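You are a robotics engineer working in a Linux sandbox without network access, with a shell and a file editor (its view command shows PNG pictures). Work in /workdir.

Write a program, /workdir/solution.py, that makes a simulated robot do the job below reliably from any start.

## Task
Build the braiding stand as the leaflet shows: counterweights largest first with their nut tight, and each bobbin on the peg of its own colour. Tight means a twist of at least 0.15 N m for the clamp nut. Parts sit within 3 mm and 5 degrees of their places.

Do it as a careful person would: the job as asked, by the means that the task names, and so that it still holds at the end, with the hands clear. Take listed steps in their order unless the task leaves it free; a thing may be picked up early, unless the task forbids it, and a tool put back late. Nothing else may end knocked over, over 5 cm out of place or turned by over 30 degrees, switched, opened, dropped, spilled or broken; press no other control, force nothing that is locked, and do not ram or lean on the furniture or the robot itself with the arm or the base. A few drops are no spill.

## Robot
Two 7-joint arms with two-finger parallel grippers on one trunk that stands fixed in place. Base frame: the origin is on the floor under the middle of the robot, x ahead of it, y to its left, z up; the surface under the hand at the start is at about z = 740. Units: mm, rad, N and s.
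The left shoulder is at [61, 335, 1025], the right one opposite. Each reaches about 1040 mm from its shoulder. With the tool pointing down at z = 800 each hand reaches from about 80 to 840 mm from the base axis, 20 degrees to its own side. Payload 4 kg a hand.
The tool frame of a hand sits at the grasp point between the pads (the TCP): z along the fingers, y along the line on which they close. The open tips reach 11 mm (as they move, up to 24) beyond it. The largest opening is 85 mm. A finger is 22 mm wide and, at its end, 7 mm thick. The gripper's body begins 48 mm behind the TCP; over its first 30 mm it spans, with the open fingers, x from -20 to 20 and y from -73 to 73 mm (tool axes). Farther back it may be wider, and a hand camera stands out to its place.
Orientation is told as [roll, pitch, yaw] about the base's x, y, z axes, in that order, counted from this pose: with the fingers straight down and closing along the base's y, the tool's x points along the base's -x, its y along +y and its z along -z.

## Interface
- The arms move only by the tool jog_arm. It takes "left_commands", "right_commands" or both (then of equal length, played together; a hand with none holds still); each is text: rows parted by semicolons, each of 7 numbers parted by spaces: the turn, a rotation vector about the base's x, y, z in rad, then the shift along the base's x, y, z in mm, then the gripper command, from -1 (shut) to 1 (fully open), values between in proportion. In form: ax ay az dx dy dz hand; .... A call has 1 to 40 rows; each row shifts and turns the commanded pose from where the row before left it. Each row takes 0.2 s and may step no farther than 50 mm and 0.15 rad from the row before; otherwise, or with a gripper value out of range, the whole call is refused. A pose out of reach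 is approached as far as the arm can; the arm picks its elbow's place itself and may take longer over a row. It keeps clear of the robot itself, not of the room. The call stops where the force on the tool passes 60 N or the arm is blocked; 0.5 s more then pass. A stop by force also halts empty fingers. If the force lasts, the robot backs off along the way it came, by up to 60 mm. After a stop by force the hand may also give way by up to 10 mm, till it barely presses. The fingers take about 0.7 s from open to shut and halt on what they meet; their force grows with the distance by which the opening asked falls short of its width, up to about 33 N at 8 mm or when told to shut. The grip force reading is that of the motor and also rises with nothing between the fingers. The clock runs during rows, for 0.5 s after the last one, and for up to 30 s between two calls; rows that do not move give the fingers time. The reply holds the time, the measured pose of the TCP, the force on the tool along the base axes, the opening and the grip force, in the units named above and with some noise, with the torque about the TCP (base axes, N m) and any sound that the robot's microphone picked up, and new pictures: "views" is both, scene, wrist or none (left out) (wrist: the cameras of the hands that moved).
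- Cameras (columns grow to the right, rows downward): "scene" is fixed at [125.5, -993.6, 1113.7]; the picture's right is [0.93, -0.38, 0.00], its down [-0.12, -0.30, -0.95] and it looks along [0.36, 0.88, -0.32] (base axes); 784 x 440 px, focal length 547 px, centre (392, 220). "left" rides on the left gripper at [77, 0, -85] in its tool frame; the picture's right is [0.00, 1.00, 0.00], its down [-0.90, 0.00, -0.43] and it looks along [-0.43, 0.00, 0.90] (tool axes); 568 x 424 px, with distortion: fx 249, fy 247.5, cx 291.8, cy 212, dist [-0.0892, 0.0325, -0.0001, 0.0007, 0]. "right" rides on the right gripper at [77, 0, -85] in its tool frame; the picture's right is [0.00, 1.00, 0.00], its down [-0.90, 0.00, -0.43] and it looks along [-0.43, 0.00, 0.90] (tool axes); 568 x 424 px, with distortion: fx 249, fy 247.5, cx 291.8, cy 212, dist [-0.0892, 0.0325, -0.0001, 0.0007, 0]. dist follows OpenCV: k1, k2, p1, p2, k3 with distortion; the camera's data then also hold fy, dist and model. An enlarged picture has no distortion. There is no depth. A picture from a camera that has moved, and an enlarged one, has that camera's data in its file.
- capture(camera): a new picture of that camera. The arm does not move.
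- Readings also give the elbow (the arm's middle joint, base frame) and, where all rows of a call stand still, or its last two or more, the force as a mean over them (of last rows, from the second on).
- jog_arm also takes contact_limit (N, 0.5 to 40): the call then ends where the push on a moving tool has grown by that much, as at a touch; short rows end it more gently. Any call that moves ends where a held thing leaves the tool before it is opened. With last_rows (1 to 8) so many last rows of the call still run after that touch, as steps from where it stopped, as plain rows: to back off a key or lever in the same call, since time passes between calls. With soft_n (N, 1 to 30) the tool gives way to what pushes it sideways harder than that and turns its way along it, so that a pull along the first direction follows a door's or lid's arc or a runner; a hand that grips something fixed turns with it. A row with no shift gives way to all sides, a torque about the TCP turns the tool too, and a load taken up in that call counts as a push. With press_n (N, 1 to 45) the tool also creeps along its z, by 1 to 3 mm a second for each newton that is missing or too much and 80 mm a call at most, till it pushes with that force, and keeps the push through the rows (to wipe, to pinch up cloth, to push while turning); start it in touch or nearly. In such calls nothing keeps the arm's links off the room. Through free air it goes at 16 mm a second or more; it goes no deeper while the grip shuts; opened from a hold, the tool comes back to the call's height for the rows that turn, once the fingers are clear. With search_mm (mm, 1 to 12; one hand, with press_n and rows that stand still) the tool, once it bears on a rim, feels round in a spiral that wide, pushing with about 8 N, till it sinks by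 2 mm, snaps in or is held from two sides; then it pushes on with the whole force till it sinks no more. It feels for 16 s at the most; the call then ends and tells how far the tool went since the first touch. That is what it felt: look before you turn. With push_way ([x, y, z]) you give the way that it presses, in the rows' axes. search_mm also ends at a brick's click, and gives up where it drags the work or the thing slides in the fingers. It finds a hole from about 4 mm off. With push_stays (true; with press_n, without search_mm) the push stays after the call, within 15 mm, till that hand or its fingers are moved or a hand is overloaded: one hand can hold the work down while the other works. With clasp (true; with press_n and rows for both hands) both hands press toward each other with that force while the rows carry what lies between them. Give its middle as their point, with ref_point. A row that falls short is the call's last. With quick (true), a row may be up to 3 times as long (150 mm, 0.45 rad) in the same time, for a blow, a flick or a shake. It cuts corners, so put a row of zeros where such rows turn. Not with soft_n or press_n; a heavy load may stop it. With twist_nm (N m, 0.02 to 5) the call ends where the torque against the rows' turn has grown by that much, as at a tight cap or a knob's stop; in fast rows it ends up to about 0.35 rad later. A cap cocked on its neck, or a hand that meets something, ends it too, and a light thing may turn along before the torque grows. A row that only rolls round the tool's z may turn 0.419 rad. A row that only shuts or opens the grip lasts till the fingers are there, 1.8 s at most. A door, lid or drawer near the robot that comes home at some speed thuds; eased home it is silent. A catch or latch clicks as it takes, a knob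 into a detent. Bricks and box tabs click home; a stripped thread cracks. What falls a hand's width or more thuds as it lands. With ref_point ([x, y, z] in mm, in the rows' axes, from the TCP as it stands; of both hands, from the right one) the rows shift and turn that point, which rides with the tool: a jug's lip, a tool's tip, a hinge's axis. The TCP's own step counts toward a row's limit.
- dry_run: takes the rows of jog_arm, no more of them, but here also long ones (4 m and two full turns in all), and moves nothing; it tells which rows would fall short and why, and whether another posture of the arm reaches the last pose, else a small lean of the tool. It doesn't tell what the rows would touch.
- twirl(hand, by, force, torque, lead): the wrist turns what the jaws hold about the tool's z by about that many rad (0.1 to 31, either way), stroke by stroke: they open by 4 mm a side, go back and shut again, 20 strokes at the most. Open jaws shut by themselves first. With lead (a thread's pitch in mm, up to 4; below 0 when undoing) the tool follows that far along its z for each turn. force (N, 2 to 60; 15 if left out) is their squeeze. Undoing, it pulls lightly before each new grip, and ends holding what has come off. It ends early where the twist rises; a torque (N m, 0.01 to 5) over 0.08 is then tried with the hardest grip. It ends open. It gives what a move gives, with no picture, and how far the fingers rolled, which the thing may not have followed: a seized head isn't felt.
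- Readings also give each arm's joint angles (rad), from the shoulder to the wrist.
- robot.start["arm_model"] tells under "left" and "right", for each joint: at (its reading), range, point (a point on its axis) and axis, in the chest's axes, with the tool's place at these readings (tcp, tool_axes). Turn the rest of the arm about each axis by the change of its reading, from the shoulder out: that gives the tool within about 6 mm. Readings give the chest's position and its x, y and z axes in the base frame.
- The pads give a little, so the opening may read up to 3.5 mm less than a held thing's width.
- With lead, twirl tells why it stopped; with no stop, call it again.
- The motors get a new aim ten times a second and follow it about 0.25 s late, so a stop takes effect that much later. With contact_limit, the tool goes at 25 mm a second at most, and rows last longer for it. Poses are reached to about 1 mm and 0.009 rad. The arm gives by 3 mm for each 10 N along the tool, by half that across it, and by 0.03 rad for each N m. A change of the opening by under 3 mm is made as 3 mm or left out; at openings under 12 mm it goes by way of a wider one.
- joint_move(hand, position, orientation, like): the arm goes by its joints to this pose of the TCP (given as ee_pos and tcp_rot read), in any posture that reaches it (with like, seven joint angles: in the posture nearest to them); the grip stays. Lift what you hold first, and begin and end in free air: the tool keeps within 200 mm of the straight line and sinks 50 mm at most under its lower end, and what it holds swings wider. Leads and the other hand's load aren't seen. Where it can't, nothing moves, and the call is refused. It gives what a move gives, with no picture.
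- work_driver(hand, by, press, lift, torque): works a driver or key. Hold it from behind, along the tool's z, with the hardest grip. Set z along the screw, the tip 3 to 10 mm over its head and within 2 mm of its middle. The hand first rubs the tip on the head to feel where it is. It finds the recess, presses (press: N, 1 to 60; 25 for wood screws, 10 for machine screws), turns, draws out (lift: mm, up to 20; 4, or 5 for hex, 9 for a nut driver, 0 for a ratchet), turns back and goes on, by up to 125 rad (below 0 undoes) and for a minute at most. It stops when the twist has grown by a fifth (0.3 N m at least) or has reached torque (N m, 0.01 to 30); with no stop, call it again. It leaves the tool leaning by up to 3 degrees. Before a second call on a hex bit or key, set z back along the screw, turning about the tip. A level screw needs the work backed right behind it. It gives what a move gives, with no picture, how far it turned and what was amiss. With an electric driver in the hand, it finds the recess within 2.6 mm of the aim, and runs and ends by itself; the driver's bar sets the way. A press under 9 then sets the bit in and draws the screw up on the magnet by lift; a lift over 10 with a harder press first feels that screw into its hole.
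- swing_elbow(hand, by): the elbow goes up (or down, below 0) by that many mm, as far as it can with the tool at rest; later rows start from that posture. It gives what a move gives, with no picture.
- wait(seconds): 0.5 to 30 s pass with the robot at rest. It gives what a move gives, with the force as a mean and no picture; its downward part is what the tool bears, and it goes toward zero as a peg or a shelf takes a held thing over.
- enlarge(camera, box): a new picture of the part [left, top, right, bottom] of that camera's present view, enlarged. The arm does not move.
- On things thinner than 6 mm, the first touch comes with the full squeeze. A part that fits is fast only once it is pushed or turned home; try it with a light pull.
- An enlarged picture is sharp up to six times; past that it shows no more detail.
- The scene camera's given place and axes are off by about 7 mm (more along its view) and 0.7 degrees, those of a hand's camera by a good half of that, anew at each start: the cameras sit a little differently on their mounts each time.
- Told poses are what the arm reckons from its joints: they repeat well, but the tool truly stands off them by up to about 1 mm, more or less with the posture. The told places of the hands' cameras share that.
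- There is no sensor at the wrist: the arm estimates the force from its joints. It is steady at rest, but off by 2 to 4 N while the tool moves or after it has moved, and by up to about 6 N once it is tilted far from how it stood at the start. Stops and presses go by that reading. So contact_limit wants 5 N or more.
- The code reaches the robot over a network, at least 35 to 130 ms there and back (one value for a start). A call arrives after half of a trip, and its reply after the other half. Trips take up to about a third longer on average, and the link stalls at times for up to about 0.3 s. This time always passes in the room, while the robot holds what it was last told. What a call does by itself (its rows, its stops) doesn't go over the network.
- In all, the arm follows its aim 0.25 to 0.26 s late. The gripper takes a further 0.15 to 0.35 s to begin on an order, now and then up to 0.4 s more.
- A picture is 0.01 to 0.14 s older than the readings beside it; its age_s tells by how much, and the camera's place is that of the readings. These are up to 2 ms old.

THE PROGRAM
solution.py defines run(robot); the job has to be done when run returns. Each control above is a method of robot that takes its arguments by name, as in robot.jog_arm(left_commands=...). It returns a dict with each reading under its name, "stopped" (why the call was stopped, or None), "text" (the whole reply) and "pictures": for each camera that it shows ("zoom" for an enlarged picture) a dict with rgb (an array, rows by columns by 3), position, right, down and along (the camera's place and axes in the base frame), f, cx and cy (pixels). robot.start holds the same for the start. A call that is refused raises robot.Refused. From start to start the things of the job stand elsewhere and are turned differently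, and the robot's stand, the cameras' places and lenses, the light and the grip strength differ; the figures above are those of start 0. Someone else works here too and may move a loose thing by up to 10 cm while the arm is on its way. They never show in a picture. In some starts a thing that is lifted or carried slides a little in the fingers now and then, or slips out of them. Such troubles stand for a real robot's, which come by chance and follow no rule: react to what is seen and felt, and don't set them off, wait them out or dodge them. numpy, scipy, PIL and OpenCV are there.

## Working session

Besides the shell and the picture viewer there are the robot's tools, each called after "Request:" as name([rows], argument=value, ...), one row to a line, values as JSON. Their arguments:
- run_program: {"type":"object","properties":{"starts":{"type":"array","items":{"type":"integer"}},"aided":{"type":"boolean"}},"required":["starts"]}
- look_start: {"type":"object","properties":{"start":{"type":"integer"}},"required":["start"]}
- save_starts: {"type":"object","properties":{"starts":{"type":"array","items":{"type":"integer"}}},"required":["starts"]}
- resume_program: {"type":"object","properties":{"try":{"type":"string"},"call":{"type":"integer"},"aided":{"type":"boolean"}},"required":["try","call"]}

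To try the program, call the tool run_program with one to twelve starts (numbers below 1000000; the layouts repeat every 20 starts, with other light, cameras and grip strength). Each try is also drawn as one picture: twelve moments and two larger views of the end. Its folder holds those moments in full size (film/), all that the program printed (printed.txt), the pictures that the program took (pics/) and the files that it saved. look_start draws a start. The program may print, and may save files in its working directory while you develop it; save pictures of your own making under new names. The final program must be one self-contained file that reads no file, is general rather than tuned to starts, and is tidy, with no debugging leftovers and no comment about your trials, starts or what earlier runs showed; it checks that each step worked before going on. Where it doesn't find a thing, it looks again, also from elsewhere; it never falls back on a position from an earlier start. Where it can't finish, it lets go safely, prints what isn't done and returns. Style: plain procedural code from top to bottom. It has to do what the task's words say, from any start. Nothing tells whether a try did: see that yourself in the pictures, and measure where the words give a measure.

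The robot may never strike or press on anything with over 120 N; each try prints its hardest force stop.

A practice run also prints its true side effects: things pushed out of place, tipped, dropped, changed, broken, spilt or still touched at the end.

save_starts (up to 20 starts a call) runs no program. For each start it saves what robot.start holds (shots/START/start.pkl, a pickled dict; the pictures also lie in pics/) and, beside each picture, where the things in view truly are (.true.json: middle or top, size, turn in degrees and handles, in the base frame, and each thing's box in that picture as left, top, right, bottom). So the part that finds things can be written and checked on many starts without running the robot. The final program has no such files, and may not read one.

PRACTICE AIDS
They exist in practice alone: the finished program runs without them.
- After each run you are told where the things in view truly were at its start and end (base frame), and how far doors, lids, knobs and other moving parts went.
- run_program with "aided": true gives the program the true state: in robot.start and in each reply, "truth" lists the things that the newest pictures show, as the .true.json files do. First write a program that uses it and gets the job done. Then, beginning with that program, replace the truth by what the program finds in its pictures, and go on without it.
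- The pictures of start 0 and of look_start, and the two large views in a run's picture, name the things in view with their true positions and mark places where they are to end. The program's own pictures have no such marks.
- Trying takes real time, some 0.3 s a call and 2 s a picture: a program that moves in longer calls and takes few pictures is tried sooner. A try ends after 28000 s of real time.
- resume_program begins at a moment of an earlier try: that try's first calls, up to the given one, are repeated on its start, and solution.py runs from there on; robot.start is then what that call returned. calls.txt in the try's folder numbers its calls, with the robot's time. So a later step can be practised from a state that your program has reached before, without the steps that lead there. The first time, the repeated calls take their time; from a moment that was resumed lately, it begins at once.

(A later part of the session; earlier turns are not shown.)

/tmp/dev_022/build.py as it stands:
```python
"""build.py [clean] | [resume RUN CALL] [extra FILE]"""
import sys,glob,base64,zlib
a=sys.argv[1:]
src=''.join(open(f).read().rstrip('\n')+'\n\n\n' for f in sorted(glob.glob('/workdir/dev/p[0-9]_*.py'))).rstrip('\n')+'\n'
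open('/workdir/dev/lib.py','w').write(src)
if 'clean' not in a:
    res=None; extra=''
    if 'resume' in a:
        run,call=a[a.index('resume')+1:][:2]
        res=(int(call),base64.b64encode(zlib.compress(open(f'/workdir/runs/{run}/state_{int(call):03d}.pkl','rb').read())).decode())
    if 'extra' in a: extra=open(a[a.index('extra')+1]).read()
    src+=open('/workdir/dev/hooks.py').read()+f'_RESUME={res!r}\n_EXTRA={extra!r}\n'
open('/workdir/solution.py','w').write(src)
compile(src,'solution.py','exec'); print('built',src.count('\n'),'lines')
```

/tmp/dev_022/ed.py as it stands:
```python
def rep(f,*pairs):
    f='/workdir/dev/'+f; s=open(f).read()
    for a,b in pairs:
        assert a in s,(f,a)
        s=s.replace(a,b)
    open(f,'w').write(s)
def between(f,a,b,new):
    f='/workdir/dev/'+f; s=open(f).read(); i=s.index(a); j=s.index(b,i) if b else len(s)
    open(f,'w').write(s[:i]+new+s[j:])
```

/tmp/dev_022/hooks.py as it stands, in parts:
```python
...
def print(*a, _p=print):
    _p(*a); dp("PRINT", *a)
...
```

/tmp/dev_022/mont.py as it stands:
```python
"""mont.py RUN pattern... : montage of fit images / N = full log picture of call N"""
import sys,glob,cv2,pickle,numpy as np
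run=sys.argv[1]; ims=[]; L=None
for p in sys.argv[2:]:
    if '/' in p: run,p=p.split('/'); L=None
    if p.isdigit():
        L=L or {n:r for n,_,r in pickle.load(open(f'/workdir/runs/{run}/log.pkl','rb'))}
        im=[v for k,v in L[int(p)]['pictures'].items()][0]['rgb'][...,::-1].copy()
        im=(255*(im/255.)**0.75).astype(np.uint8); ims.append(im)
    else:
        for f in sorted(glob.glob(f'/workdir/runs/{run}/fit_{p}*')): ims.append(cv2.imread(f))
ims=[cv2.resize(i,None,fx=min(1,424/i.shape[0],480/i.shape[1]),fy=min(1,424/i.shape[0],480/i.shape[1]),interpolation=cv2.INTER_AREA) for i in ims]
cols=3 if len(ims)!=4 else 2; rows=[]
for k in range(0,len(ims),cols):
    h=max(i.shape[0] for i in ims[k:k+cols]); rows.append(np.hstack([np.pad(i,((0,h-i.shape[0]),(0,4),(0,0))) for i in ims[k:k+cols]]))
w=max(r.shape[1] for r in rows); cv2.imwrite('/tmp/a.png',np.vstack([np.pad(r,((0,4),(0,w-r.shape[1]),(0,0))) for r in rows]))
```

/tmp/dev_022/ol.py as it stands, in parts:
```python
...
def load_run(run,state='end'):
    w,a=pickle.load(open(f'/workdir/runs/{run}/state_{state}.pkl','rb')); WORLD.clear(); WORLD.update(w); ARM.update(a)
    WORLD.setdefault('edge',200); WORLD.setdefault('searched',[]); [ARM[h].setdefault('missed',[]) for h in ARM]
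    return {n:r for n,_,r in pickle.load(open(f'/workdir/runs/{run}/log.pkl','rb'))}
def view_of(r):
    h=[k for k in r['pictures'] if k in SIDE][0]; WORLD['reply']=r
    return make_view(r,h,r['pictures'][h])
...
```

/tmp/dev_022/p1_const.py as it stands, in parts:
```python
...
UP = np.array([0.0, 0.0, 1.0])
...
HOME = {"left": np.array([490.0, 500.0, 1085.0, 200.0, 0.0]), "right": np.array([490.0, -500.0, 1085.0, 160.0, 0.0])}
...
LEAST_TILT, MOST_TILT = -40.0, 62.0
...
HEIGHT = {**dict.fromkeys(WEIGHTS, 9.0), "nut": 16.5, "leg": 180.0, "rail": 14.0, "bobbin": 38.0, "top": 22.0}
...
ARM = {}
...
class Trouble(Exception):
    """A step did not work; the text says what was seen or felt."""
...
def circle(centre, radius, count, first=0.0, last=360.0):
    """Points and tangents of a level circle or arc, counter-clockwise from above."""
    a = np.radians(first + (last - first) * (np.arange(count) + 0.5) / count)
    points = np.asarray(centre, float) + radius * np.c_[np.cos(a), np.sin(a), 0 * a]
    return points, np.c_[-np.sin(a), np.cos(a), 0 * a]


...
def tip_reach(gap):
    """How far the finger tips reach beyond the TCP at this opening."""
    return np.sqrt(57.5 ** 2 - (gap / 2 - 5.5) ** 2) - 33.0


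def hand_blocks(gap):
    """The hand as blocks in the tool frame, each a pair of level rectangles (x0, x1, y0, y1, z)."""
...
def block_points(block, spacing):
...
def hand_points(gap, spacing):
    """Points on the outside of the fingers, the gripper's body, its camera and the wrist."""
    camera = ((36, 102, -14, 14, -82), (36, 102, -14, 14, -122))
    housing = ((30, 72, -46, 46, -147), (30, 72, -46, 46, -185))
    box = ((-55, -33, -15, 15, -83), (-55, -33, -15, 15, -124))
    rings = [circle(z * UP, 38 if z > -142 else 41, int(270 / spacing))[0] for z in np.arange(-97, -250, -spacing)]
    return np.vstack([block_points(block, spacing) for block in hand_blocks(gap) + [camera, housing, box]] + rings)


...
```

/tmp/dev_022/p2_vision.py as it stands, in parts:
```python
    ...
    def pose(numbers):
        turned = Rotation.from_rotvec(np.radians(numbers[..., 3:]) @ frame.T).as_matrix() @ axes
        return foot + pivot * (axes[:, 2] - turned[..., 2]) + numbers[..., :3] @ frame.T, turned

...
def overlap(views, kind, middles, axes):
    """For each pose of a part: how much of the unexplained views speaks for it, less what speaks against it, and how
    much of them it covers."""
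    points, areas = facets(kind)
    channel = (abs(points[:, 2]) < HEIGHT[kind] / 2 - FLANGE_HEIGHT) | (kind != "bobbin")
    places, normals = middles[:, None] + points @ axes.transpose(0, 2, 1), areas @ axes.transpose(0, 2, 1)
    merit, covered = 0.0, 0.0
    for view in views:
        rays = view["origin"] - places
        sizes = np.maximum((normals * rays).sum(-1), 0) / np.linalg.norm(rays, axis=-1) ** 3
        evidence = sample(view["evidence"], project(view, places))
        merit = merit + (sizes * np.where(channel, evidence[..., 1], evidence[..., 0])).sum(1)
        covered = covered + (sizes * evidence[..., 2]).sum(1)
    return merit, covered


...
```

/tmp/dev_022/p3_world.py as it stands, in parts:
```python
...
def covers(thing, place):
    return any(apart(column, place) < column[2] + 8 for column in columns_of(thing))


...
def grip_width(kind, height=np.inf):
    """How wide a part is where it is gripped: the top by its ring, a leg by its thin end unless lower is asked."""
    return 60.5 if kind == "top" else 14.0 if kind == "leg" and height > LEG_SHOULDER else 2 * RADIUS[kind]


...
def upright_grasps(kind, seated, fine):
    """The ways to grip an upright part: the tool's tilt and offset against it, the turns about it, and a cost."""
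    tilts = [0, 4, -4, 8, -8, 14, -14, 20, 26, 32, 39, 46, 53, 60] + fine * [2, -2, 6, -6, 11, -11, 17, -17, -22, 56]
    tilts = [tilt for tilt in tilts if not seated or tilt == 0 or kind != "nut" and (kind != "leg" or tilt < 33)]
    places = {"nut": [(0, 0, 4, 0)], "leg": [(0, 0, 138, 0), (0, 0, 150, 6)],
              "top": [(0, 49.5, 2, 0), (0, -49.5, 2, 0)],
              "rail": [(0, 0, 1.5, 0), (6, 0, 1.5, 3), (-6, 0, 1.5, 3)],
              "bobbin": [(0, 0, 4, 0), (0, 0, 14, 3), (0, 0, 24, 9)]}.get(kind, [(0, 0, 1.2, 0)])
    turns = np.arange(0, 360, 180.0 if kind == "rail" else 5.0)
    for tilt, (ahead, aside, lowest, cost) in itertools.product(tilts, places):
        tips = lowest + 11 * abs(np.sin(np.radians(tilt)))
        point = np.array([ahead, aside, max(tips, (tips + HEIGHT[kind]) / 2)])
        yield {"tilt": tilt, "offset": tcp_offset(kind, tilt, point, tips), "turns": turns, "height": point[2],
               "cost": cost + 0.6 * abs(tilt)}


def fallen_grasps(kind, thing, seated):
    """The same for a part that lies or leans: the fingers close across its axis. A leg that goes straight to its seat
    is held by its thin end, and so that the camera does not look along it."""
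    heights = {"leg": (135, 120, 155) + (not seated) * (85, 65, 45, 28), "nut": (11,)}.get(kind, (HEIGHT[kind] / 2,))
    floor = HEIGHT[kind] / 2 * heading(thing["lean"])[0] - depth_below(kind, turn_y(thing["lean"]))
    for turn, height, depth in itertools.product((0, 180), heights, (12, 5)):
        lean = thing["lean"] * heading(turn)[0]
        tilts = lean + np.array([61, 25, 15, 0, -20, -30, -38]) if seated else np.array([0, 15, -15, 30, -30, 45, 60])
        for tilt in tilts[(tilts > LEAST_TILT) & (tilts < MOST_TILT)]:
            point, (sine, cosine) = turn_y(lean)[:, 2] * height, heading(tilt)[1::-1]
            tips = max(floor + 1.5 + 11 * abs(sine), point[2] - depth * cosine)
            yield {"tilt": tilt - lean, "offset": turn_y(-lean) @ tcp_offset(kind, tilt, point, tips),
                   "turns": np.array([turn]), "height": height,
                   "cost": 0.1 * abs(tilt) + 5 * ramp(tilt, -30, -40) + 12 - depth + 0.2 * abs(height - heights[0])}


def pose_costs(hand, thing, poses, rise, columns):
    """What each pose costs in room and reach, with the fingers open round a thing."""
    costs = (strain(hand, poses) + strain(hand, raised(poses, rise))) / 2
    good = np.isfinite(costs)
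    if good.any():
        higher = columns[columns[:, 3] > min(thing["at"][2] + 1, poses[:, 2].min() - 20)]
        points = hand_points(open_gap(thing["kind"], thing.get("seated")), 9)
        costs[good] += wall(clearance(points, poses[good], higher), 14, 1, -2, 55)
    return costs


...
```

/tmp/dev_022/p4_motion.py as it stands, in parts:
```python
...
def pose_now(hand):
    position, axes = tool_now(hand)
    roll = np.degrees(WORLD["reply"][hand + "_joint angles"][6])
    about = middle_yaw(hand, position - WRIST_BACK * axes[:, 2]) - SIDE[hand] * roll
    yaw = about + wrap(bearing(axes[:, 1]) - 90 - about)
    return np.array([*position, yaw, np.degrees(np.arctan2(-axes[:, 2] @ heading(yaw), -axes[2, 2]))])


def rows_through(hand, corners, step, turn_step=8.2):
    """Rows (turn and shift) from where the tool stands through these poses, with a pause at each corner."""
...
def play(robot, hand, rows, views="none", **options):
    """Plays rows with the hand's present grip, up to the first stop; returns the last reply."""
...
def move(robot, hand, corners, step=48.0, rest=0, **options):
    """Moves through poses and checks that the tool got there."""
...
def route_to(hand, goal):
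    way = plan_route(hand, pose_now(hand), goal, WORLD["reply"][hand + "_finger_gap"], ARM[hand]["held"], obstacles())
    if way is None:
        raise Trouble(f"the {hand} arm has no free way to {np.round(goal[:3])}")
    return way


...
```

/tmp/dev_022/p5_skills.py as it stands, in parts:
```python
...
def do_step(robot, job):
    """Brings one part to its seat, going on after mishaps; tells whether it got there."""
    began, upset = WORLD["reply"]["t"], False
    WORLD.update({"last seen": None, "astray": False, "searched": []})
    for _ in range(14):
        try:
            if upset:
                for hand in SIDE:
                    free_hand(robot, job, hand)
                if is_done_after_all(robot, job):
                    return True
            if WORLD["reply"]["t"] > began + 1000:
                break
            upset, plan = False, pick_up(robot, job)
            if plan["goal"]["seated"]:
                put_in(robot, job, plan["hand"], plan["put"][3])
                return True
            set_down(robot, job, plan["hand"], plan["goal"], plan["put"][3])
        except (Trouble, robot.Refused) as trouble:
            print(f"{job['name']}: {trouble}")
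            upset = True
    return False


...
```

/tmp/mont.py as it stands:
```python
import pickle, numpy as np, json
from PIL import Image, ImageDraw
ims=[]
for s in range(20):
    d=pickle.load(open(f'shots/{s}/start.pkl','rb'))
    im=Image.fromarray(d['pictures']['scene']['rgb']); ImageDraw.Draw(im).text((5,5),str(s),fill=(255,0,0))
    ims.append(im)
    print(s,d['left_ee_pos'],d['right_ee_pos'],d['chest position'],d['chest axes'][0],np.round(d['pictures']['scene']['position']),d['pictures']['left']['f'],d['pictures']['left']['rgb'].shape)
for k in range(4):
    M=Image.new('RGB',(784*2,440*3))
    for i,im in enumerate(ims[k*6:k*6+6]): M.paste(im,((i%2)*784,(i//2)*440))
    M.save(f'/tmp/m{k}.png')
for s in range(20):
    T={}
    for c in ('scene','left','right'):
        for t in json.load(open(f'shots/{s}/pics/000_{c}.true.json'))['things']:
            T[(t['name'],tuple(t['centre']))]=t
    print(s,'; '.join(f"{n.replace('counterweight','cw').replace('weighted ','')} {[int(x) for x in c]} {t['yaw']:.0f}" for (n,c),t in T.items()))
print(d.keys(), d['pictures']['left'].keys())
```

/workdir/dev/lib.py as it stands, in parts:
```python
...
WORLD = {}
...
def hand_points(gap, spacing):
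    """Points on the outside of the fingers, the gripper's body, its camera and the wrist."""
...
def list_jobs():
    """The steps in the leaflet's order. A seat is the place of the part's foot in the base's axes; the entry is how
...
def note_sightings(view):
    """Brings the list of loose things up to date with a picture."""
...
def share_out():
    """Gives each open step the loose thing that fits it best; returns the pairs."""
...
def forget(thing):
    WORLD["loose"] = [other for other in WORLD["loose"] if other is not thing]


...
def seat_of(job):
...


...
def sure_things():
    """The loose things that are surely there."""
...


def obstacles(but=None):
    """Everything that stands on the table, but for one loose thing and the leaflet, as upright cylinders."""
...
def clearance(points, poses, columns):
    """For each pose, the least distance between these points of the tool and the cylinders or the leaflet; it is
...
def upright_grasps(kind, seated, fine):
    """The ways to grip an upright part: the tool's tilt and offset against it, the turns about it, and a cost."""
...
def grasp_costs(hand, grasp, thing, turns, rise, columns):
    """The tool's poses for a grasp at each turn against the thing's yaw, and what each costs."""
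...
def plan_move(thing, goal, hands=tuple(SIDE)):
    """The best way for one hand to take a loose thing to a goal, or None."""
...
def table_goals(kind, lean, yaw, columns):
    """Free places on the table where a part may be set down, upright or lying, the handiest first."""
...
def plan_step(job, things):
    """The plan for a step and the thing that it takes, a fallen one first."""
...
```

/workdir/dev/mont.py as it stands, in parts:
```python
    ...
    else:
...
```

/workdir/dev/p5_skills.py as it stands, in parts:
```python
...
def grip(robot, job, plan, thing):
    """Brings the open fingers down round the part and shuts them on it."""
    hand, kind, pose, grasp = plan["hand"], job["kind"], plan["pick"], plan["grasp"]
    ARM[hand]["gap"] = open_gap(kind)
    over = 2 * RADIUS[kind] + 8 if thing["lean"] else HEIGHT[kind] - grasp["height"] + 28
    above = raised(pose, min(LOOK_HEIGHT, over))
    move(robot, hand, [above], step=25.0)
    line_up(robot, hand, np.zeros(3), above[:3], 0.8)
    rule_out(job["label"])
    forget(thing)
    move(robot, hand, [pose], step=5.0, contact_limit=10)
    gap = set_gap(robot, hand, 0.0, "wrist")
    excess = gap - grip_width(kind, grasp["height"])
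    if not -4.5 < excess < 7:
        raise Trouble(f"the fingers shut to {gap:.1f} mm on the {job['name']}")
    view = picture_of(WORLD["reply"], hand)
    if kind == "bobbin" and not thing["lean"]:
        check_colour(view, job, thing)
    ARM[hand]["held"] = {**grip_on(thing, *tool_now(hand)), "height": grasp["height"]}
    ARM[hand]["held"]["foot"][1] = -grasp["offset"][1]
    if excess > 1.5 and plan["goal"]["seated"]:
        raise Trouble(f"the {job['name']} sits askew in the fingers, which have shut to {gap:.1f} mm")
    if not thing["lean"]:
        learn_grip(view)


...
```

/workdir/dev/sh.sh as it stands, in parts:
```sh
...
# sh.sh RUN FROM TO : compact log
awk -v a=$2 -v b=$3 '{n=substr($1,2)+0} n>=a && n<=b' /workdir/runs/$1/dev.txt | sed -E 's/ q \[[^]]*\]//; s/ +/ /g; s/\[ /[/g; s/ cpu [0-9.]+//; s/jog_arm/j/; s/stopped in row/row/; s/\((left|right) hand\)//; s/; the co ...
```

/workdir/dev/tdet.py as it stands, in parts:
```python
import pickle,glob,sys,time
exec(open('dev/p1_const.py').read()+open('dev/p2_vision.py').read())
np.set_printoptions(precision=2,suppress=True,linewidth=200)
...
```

```bash
cd /workdir; python3 - <<'E'
import glob,re,collections
d=collections.defaultdict(list)
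for f in glob.glob('/workdir/runs/020_start*/dev.txt')+glob.glob('/workdir/runs/019_start*/dev.txt'):
    for l in open(f):
        m=re.search(r'plan (.*?) (left|right) (\S+) .*cost (\d+) (RELAY)?',l)
        if m and not m[5]: d[re.sub(r' \d|^\w+ (?=bobbin)|^\w+ (?=weight)','',m[1])].append((int(m[4]),round(float(m[3]))))
for k,v in d.items(): print(k,len(v),sorted(v)[len(v)//2],sorted(v)[-12:])
E
cat > /tmp/t.py <<'E'
exec(open('/workdir/dev/ol.py').read())
L=load_run('022_start1','249'); note_sightings(view_of(L[252])); job=WORLD['jobs'][0]
th=[t for j,t in share_out() if j['label']=='rail'][0]; print(th)
for t in sure_things(): print(t['kind'],t['at'],round(t['yaw']),round(t['score'],2))
seat=seat_of(job)
for stop in table_goals('rail',0,0,obstacles(th)):
    f=plan_move(th,stop); s=plan_move(stop,seat); print(stop['at'],f and (f['hand'],f['cost'],f['grasp']['tilt'],f['pick']),s and s['cost'])
for tilt in (0,8,14,20,26,32,39,46,-8,-14,-22):
    g=[g for g in upright_grasps('rail',True,True) if g['tilt']==tilt][0]
    p,c=grasp_costs('right',g,seat,np.array([0,180.]),90,obstacles(th)); print(tilt,c,clearance(hand_points(33,4),p,obstacles(th)))
E
python3 /tmp/t.py
```

```text
weight 73 (14, -4) [(17, 0), (18, -8), (19, -8), (19, -4), (20, -14), (20, -14), (20, -14), (20, -8), (21, -14), (21, -8), (39, 0), (39, 0)]
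nut 19 (13, 0) [(11, 0), (12, 0), (13, 0), (13, 0), (13, 0), (13, 0), (14, 0), (16, 0), (20, 0), (22, 0), (22, 0), (36, 0)]
leg 61 (11, 0) [(14, 4), (15, 0), (15, 4), (15, 4), (16, 4), (16, 4), (19, 8), (19, 14), (20, 8), (22, 14), (23, 8), (28, 14)]
rail 32 (20, 0) [(23, 0), (25, -4), (25, 0), (26, 4), (27, -4), (27, 0), (28, -4), (28, -4), (28, -4), (29, 0), (30, -4), (37, 8)]
bobbin 141 (25, -14) [(116, 53), (116, 53), (116, 53), (116, 53), (116, 53), (116, 53), (116, 53), (116, 53), (116, 53), (116, 53), (116, 53), (132, 53)]
top 15 (11, 0) [(10, 0), (10, 0), (11, 0), (11, 0), (11, 0), (11, 0), (12, 0), (12, 0), (12, 0), (13, 0), (13, 0), (13, 0)]
{'yaw': np.float64(30.0), 'lean': 0.0, 'kind': 'rail', 'at': array([ 396.62, -269.18,  740.  ]), 'score': 0.8069788813591003, 'sharpness': np.float64(0.0012944884563852886), 'votes': {'rail': 0.42408086546581947}}
bobbin [302. 428. 740.] 0 1.0
bobbin [398. 396. 740.] 0 1.0
bobbin [400. 480. 740.] 0 1.0
bobbin [326. 346. 740.] 0 1.0
bobbin [268. 304. 740.] 0 1.0
bobbin [320. 148. 740.] 0 0.95
top [502. 234. 740.] 0 0.98
bobbin [300. 212. 740.] 0 0.98
bobbin [260.   4. 740.] 0 0.99
largest weight [ 376. -222.  740.] 0 0.93
nut [ 334. -500.  740.] 0 1.0
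large weight [ 442. -496.  740.] 0 0.96
small weight [ 408. -308.  740.] 0 0.98
smallest weight [ 308. -294.  740.] 0 0.95
rack [ 576.67 -294.    740.  ] 92 0.91
rail [ 396.62 -269.18  740.  ] 30 0.81
[535. 420. 740.] None 15.562132742053613
[ 315. -140.  740.] ('right', np.float64(265.4896497255401), 39, array([ 412.94, -259.75,  767.08,   30.  ,   39.  ])) 25.216897163745653
[315.  60. 740.] ('left', np.float64(315.3238891474871), 39, array([ 412.94, -259.75,  767.08,   30.  ,   39.  ])) 19.53082820471877
[ 355. -400.  740.] ('right', np.float64(269.73155637302546), 46, array([ 414.71, -258.73,  766.09,   30.  ,   46.  ])) 27.73764863462902
[395. 140. 740.] ('right', np.float64(281.68129957219537), 39, array([ 412.94, -259.75,  767.08,   30.  ,   39.  ])) 20.817594821856737
[ 475. -240.  740.] ('right', np.float64(254.5955646565606), 46, array([ 414.71, -258.73,  766.09,   30.  ,   46.  ])) 17.34673427902457
0 [11.98  6.88] [9.66 9.66]
8 [32.71 26.99] [3.74 3.74]
14 [33.79 27.64] [3.61 3.61]
20 [33.48 27.62] [3.52 3.52]
26 [34.17 29.12] [3.51 3.51]
32 [40.01 29.62] [3.66 3.66]
39 [  inf 29.97] [4.2 4.2]
46 [  inf 21.53] [5.9 5.9]
-8 [31.4  26.99] [3.74 3.74]
-14 [31.5  27.64] [3.61 3.61]
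-22 [33.02 28.72] [3.6 3.6]
```

```bash
cd /workdir; awk '{n=substr($1,2)+0} n>=268 && n<=277' runs/022_start1/dev.txt | sed -E 's/ q \[[^]]*\]//; s/ +/ /g' | cut -c1-220; python3 dev/mont.py 022_start1 265 276 281; grep -n "^2[67][0-9]" runs/022_start1/calls.txt | cut -c1-100 | head -3
```

```text
[268 t584] jog_arm r 32 {'contact_limit': 7} [464.8 -74.3 886.3] F [1.8 1.6 0.6] gap 26.0 stopped in row 29 (right hand): TOUCH
[268 t591] lowered, left 8.5 foot off [-0.2 0. 8.5]
[269 t591] jog_arm r 2 {'press_n': 8, 'search_mm': 2, 'push_way': [0, 0, -1]} [463.9 -72.3 885.9] F [ 2.8 -1.7 7.8] gap 26.0 
[269 t591] text: the right tool went since the first touch: [-0.9, 1.6, -0.1]
[270 t608] jog_arm r 7 {'contact_limit': 7} [464.2 -72.2 886.1] F [ 4.2 -0.7 1.4] gap 26.0 stopped in row 3 (right hand): TOUCH
[270 t609] lowered, left 8.3 foot off [ 0.3 -1.9 8.3]
[271 t609] jog_arm r 2 {'press_n': 8, 'search_mm': 3, 'push_way': [0, 0, -1]} [464.4 -75. 885.8] F [2.2 2. 6.7] gap 26.0 
[271 t609] text: the right tool went since the first touch: [0.7, -2.6, -0.2]
[272 t626] jog_arm r 7 {'contact_limit': 7} [464.1 -74.9 886. ] F [ 3. -0.8 1. ] gap 26.0 stopped in row 3 (right hand): TOUCH
[272 t628] lowered, left 8.2 foot off [0.5 0.5 8.2]
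[273 t628] jog_arm r 12 [463.9 -76.2 967.2] F [ 1.4 -0.8 0.5] gap 26.0 
[275 t630] jog_arm r 1 [464.1 -73.7 979.7] F [ 2.6 0.6 -2.4] gap 26.0 
[276 t632] jog_arm r 1 [464.1 -73.9 979.4] F [ 2.6 0.5 -2.3] gap 26.0 
[276 t632] fit rail foot [480.6 -73.4 948.7] d [ 0.4 0. -2.8] rot [ 0. -2.5 0.3] edge 0.82 cpu 0.1
[276 t632] held True lean 0.3 TRUE d [-0.2 -0.3 -2.9] tilt 2 cpu 0.1
[276 t632] base True [479.75, -31.84, 764.26, 2.31] d [0.24, -0.11, 0.02, -0.1]
[277 t632] jog_arm r 2 [465.2 -74.7 965. ] F [1.8 0.1 2.2] gap 26.0 
260:260 570.9 s jog_arm
261:261 572.1 s jog_arm
262:262 574.0 s jog_arm
```

View /tmp/a.png

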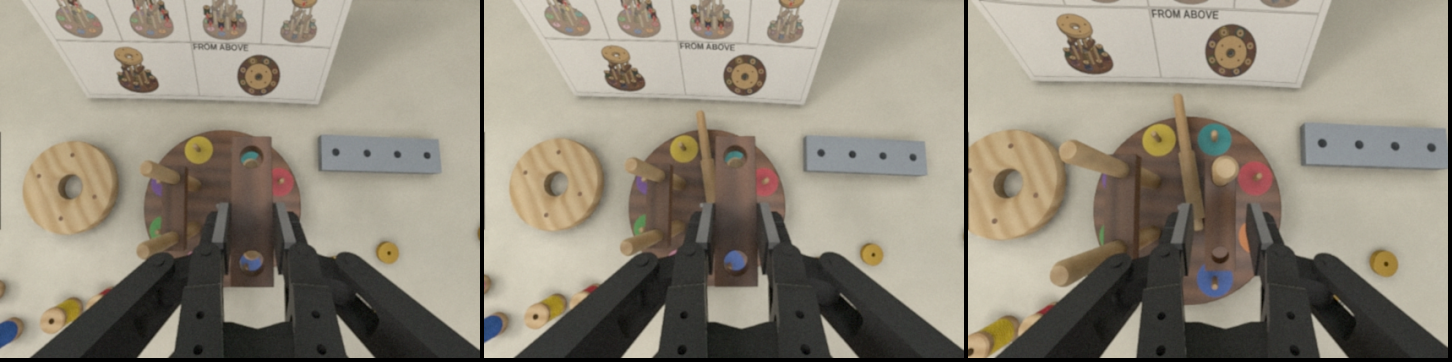

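```bash
cd /workdir; grep -E "FALLEN" runs/022_start9/dev.txt | tail -1 | cut -c1-160; grep -E "FALLEN|plan |PRINT" runs/022_start13/dev.txt | sed -E 's/ +/ /g; s/ cpu [0-9.]+//' | cut -c1-170 | sed -n 9,34p; n=$(grep -E "FALLEN" runs/022_start9/dev.txt | tail -1 | cut -c2-4); m=$(grep -B12 "5 mm short" runs/022_start13/dev.txt | grep FALLEN | head -1 | cut -c2-4); python3 dev/mont.py 022_start2 164 022_start9/$n 022_start13/$m
```

```text
[144 t318] FALLEN leg mid [ 587.9 -154.6  750.1] yaw -82 lean 90 score 0.76 cpu 1.3 TRUE d [ 1.1 -0.4 -0.1] stand leg tilt 90
[135 t292] plan leg 3 right 0 [ 0. 0. 162.5] [ 648.7 -263. 907.5 160. 0. ] [513.6 94.4 912.6 158.5 0. ] cost 13
[148 t333] PRINT leg 3: the leg has left the fingers
[160 t348] FALLEN leg mid [ 535.3 -147.5 755.1] yaw 148 lean 87 score 0.96 TRUE d [ 0.7 -0.5 -1.1] stand leg tilt 87
[160 t348] plan leg 3 right 61.0 [ 12.4 0. 141.9] [ 491.8 -120.5 769.9 328.2 -26.4] [510.1 82.5 892. 253.5 61. ] cost 22
[167 t364] PRINT leg 3: the right arm stopped 5 mm short: stopped in row 6 (right hand): the force on the tool changed by as much as was asked; the commanded pose now lie
[181 t382] FALLEN leg mid [ 536.5 -148.5 755.2] yaw 148 lean 87 score 0.95 TRUE d [-0.5 0.5 -1.2] stand leg tilt 87
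[181 t382] plan leg 3 right 61.0 [ 11.1 0. 141.1] [ 493.6 -122. 769.2 328.3 -25.7] [510.1 83.6 891.3 253.4 61. ] cost 22
[188 t398] PRINT leg 3: the right arm stopped 6 mm short: stopped in row 6 (right hand): the force on the tool changed by as much as was asked; the commanded pose now lie
[204 t420] FALLEN leg mid [ 535.5 -147.8 755.1] yaw 148 lean 87 score 0.96 TRUE d [ 0.5 -0.2 -1.1] stand leg tilt 87
[204 t420] plan leg 3 right 61.0 [ 11.7 0. 141.5] [ 492.3 -121. 769.5 328.3 -26.1] [509.9 83. 891.6 253.4 61. ] cost 22
[211 t437] PRINT leg 3: the right arm stopped 5 mm short: stopped in row 6 (right hand): the force on the tool changed by as much as was asked; the commanded pose now lie
[231 t473] FALLEN leg mid [ 536.6 -148.2 755. ] yaw 148 lean 87 score 0.96 TRUE d [-0.6 0.2 -1. ] stand leg tilt 87
[231 t473] plan leg 3 right 61.0 [ 10.9 0. 161.1] [ 476.7 -111.3 770. 328.4 -25.7] [510. 83.9 911.2 253.5 61. ] cost 26
[238 t489] PRINT leg 3: the right arm stopped 5 mm short: stopped in row 6 (right hand): the force on the tool changed by as much as was asked; the commanded pose now lie
[255 t517] plan leg 3 right 0 [ 0. 0. 162.5] [ 648.7 -155. 907.5 280. 0. ] [513.4 94.5 912.7 273.5 0. ] cost 15
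[288 t578] FALLEN leg mid [ 536.3 -148.4 755.9] yaw 148 lean 87 score 0.91 TRUE d [-0.3 0.4 -1.9] stand leg tilt 87
[288 t578] plan leg 4 right 61.0 [ 12.2 0. 141.8] [ 492.8 -121.6 770.5 328.4 -26.3] [513.9 -1.4 892. 283.4 61. ] cost 17
[294 t596] PRINT leg 4: the right arm stopped 4 mm short: stopped in row 6 (right hand): the force on the tool changed by as much as was asked; the commanded pose now lie
[308 t613] FALLEN leg mid [ 535.1 -147.7 755.5] yaw 148 lean 87 score 0.96 TRUE d [ 0.9 -0.3 -1.5] stand leg tilt 87
[308 t613] plan leg 4 right 61.0 [ 12.4 0. 141.9] [ 491.6 -120.7 770.2 328.2 -26.4] [513.6 -1.5 892.1 283.4 61. ] cost 20
[318 t630] PRINT leg 4: the leg has left the fingers
[335 t650] FALLEN leg mid [ 531.5 -147.1 754.4] yaw 147 lean 87 score 0.96 TRUE d [ 1.5 -0.9 0.6] stand leg tilt 87
[335 t650] plan leg 4 right 61.0 [ 12.1 0. 141.7] [ 488.7 -119.3 769.1 327.1 -26.3] [513.6 -1.5 891.9 283.5 61. ] cost 20
[340 t662] PRINT leg 4: the right arm stopped 6 mm short: stopped in row 6 (right hand): the force on the tool changed by as much as was asked; the commanded pose now lie
[357 t682] FALLEN leg mid [ 532. -147.8 755.4] yaw 147 lean 87 score 0.96 TRUE d [ 1. -0.2 -0.4] stand leg tilt 87
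[357 t682] plan leg 4 right 61.0 [ 11.8 0. 141.5] [ 489.3 -120.2 769.8 327.2 -26.1] [513.7 -1. 891.8 283.4 61. ] cost 20
```

View /tmp/a.png

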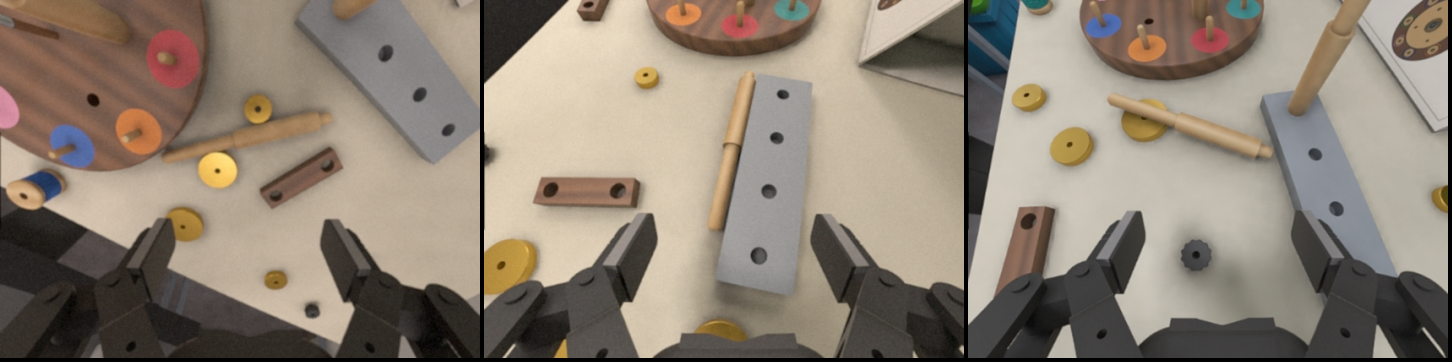

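```bash
cd /workdir; cat > /tmp/e.py <<'E'
exec(open('/workdir/dev/ed.py').read())
rep('p1_const.py',('''    rings = [circle(z * UP, 38 if z > -142 else 41, int(270 / spacing))[0] for z in np.arange(-97, -250, -spacing)]
    return np.vstack([block_points(block, spacing) for block in hand_blocks(gap) + [camera, housing, box]] + rings)''',
'''    palm = ((-20, 20, -12, 12, -46), (-20, 20, -12, 12, -66))
    rings = [circle(z * UP, 38 if z > -142 else 41, int(270 / spacing))[0] for z in np.arange(-97, -250, -spacing)]
    blocks = hand_blocks(gap) + [camera, housing, box, palm]
    return np.vstack([block_points(block, spacing) for block in blocks] + rings)'''))
rep('p2_vision.py',('''    """For each pose of a part: how much of the unexplained views speaks for it, less what speaks against it, and how
    much of them it covers."""''','''    """For each pose of a part: how much of the unexplained views speaks for it, less what speaks against it, and how
    much of them it covers, which counts for half of its size at least."""'''),
('''        covered = covered + (sizes * evidence[..., 2]).sum(1)
    return merit, covered''','''        covered, whole = covered + (sizes * evidence[..., 2]).sum(1), whole + sizes.sum(1)
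    return merit, np.maximum(covered, whole / 2)'''),
('    merit, covered = 0.0, 0.0\n','    merit, covered, whole = 0.0, 0.0, 0.0\n'))
rep('p3_world.py',
('''        higher = columns[columns[:, 3] > min(thing["at"][2] + 1, poses[:, 2].min() - 20)]
''','''        tilts = np.radians(poses[:, 4])
        tips = poses[:, 2] - tip_reach(grip_width(thing["kind"])) * np.cos(tilts) - 11 * abs(np.sin(tilts))
        higher = columns[columns[:, 3] > min(thing["at"][2] + 1, tips.min() - 0.5)]
'''),
('''        for tilt in tilts[(tilts > LEAST_TILT) & (tilts < MOST_TILT)]:
''','''        toward_palm = np.outer([HEIGHT[kind] - height, -height], np.cos(np.radians(tilts - lean))).max(0)
        for tilt in tilts[(tilts > LEAST_TILT) & (tilts < MOST_TILT) & (toward_palm < 52)]:
'''))
rep('p4_motion.py',
('''    if way is None:
        raise Trouble(f"the {hand} arm has no''','''    if way is None:
        ARM[hand]["missed"] += [goal] * (goal is not HOME[hand])
        raise Trouble(f"the {hand} arm has no'''))
rep('p5_skills.py',
('''    move(robot, hand, [pose], step=5.0, contact_limit=10)
    gap = set_gap''','''    play(robot, hand, rows_through(hand, [pose], 5.0), contact_limit=10)
    if np.linalg.norm(pose_now(hand)[:3] - pose[:3]) > (7 if thing["lean"] else 4):
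        ARM[hand]["missed"].append(pose)
        raise Trouble(f"the fingers do not get down round the {job['name']}")
    gap = set_gap'''))
E
python3 /tmp/e.py; python3 dev/build.py; python3 dev/tfall.py 022_start0 022_start1 022_start9 | cut -c1-150; cat dev/tplan.py | head -30
```

```text
built 2078 lines
_start0 111 leg old yaw -176 lean 93 score 0.89 | yaw -176 lean 93 (93) score 0.89 [-0.3 -1.  -0.6]  2s
_start0 123 leg old yaw 126 lean 140 score 0.38 | yaw 36 lean 0 (0) score 0.00 [ 20.6 -59.    2. ]  2s
_start0 408 leg old yaw -139 lean 0 score 0.23 | yaw 40 lean 20 (0) score 0.00 [ 43.5 -32.9   7.5]  1s
_start1 46 leg old yaw 91 lean 86 score 0.93 | yaw 91 lean 86 (86) score 0.93 [-0.  -0.9 -0.7]  2s
_start1 102 leg old yaw 112 lean 88 score 0.93 | yaw 112 lean 88 (90) score 0.93 [-0.2  0.4 -4.7]  2s
_start1 149 leg old yaw 152 lean 90 score 0.95 | yaw 152 lean 90 (90) score 0.95 [-0.9  0.1 -0.4]  1s
_start1 176 leg old yaw 120 lean 89 score 0.97 | yaw 120 lean 89 (90) score 0.97 [-0.5  2.  -1.9]  2s
_start9 49 leg old yaw 85 lean 71 score 0.86 | yaw 85 lean 71 (73) score 0.86 [ 0.9  0.8 -3.4]  1s
_start9 91 leg old yaw 106 lean 76 score 0.84 | yaw 106 lean 76 (77) score 0.84 [-0.1 -0.5 -2.7]  1s
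_start9 144 leg old yaw -82 lean 90 score 0.76 | yaw -82 lean 90 (90) score 0.76 [ 1.1 -0.4 -0.2]  1s
import pickle,glob,sys,time
exec(open('dev/lib.py').read())
np.set_printoptions(precision=0,suppress=True,linewidth=200)
CAL=pickle.load(open('/tmp/cal.pkl','rb'))
for f in sorted(glob.glob('runs/007_start*/log.pkl')):
    if sys.argv[1:] and f[14:16] not in sys.argv[1:]: continue
    L=pickle.load(open(f,'rb'))
    for h in SIDE: ARM[h]={'mount':CAL[f,h][4:],'calibrated':True,'held':None}
    WORLD['last seen']=None; WORLD.update(table=740.,leaflet=None,base=CAL[f,'left'][:4],loose=[],built=[],jobs=list_jobs(),reply=L[-1])
    vs=[make_view(r,h,r['pictures'][h]) for r in L if r['tag'] in('s1','s2') for h in SIDE]
    cs=[make_view(r,h,r['pictures'][h]) for r in L for h in SIDE if r['tag']=='c'+h]
    WORLD['leaflet']=find_leaflet(vs+cs)
    for v in vs+cs: note_sightings(v)
    print(f[14:16],len(WORLD['loose']),' '.join('%s:%.1f'%(j['label'][:7],t['votes'][j['label']]) for j,t in share_out()))
    t0=time.time(); out=[]
    while WORLD['jobs']:
        job=WORLD['jobs'][0]; th=[t for j,t in share_out() if j['label']==job['label']]
        try:
            p,t=plan_step(job,th); out.append('%s %s t%d c%d%s'%(job['name'][:8],p['hand'][0],p['grasp']['tilt'],p['cost'],'' if p['goal']['seated'] else ' RELAY'))
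            if not p['goal']['seated']: t['at']=p['goal']['at']; t['yaw']=0; t['set down']=True; continue
            forget(t)
        except Exception as e: out.append('!!'+job['name']+str(e)[:30])
        WORLD['built'].append(WORLD['jobs'].pop(0))
    print('    ','|'.join(o for o in out if ' t0 ' not in o or 'RELAY' in o or int(o.split(' c')[-1][:3])>45),'%.0fs'%(time.time()-t0))
```

```bash
cd /workdir; python3 - <<'E'
exec(open('/workdir/dev/ed.py').read())
rep('p5_skills.py',('''    WORLD.update({"last seen": None, "astray": False, "searched": []})
''','''    WORLD.update({"last seen": None, "astray": False, "searched": []})
    for arm in ARM.values():
        arm["missed"] = []
'''))
E
python3 dev/build.py; cat > dev/tplan.py <<'E'
exec(open('/workdir/dev/ol.py').read())
for run in sys.argv[1:]:
    st=min(int(f[-7:-4]) for f in glob.glob(f'/workdir/runs/{run}/state_[0-9]*.pkl'))
    L=load_run(run,'%03d'%st); WORLD['reply']=L[max(n for n in L if n<=st)]; WORLD['jobs']=list_jobs()
    t0=time.time(); out=[]
    while WORLD['jobs']:
        job=WORLD['jobs'][0]; th=[t for j,t in share_out() if j['label']==job['label']]
        try:
            p,t=plan_step(job,th); out.append('%s %s t%d c%d%s'%(job['name'][:8],p['hand'][0],p['grasp']['tilt'],p['cost'],'' if p['goal']['seated'] else ' RELAY'))
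            if not p['goal']['seated']: t['at']=p['goal']['at']; t['yaw']=0; t['set down']=True; continue
            forget(t)
        except Exception as e: out.append('!!'+job['name']+str(e)[:30])
        WORLD['built'].append(WORLD['jobs'].pop(0))
    print(run,'|'.join(o for o in out if '!!' in o or 'rail' in o or 'RELAY' in o or int(o.split(' c')[-1][:3])>45),'%.0fs'%(time.time()-t0),flush=True)
E
(python3 dev/tplan.py 020_start42 020_start44 020_start45 020_start51 019_start41 019_start43 > /tmp/f1.txt & python3 dev/tplan.py 020_start54 020_start55 020_start57 020_start58 019_start50 019_start56 > /tmp/f2.txt; wait); cat /tmp/f1.txt /tmp/f2.txt
```

```text
built 2080 lines
020_start42 rail 1 r t0 c31|rail 2 r t0 c31 77s
020_start44 rail 1 r t0 c29|rail 2 r t0 c32|purple b l t0 c23 RELAY|yellow b r t39 c72 121s
020_start45 rail 1 r t0 c34|rail 2 l t0 c43 76s
020_start51 rail 1 r t-4 c47|rail 2 r t-4 c49 113s
019_start41 nut r t0 c53|rail 1 r t0 c35|rail 2 r t-4 c51 85s
019_start43 rail 1 r t0 c30|rail 2 r t0 c33 66s
020_start54 rail 1 r t0 c31|rail 2 r t0 c32|red bobb r t39 c58 96s
020_start55 rail 1 r t0 c30|rail 2 r t0 c32 97s
020_start57 rail 1 r t0 c42|rail 2 r t0 c32 81s
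020_start58 rail 1 r t0 c35|rail 2 l t0 c41 89s
019_start50 rail 1 r t60 c64|rail 2 r t4 c45|yellow b l t46 c76|teal bob r t60 c110|red bobb r t-14 c56 73s
019_start56 rail 1 l t0 c40|rail 2 r t0 c37|purple b r t46 c130 72s
```

```bash
cd /workdir; python3 - <<'E'
exec(open('/workdir/dev/ed.py').read())
rep('p3_world.py',('''    tilts = [tilt for tilt in tilts if not seated or tilt == 0 or kind != "nut" and (kind != "leg" or tilt < 33)]
''','''    tilts = [tilt for tilt in tilts if not seated or abs(tilt) <= {"nut": 0, "leg": 32, "rail": 14}.get(kind, 60)]
'''))
E
(echo '_SEED=2; _DROP={"bobbin":0.4,"nut":0.7,"top":0.7,**dict.fromkeys(WEIGHTS,0.5)}; _KINDS=tuple(HEIGHT)'; cat dev/x_drop.py) > /tmp/x.py; python3 dev/build.py extra /tmp/x.py; cp -r dev /tmp/dev_023
```

```text
built 2080 lines
```

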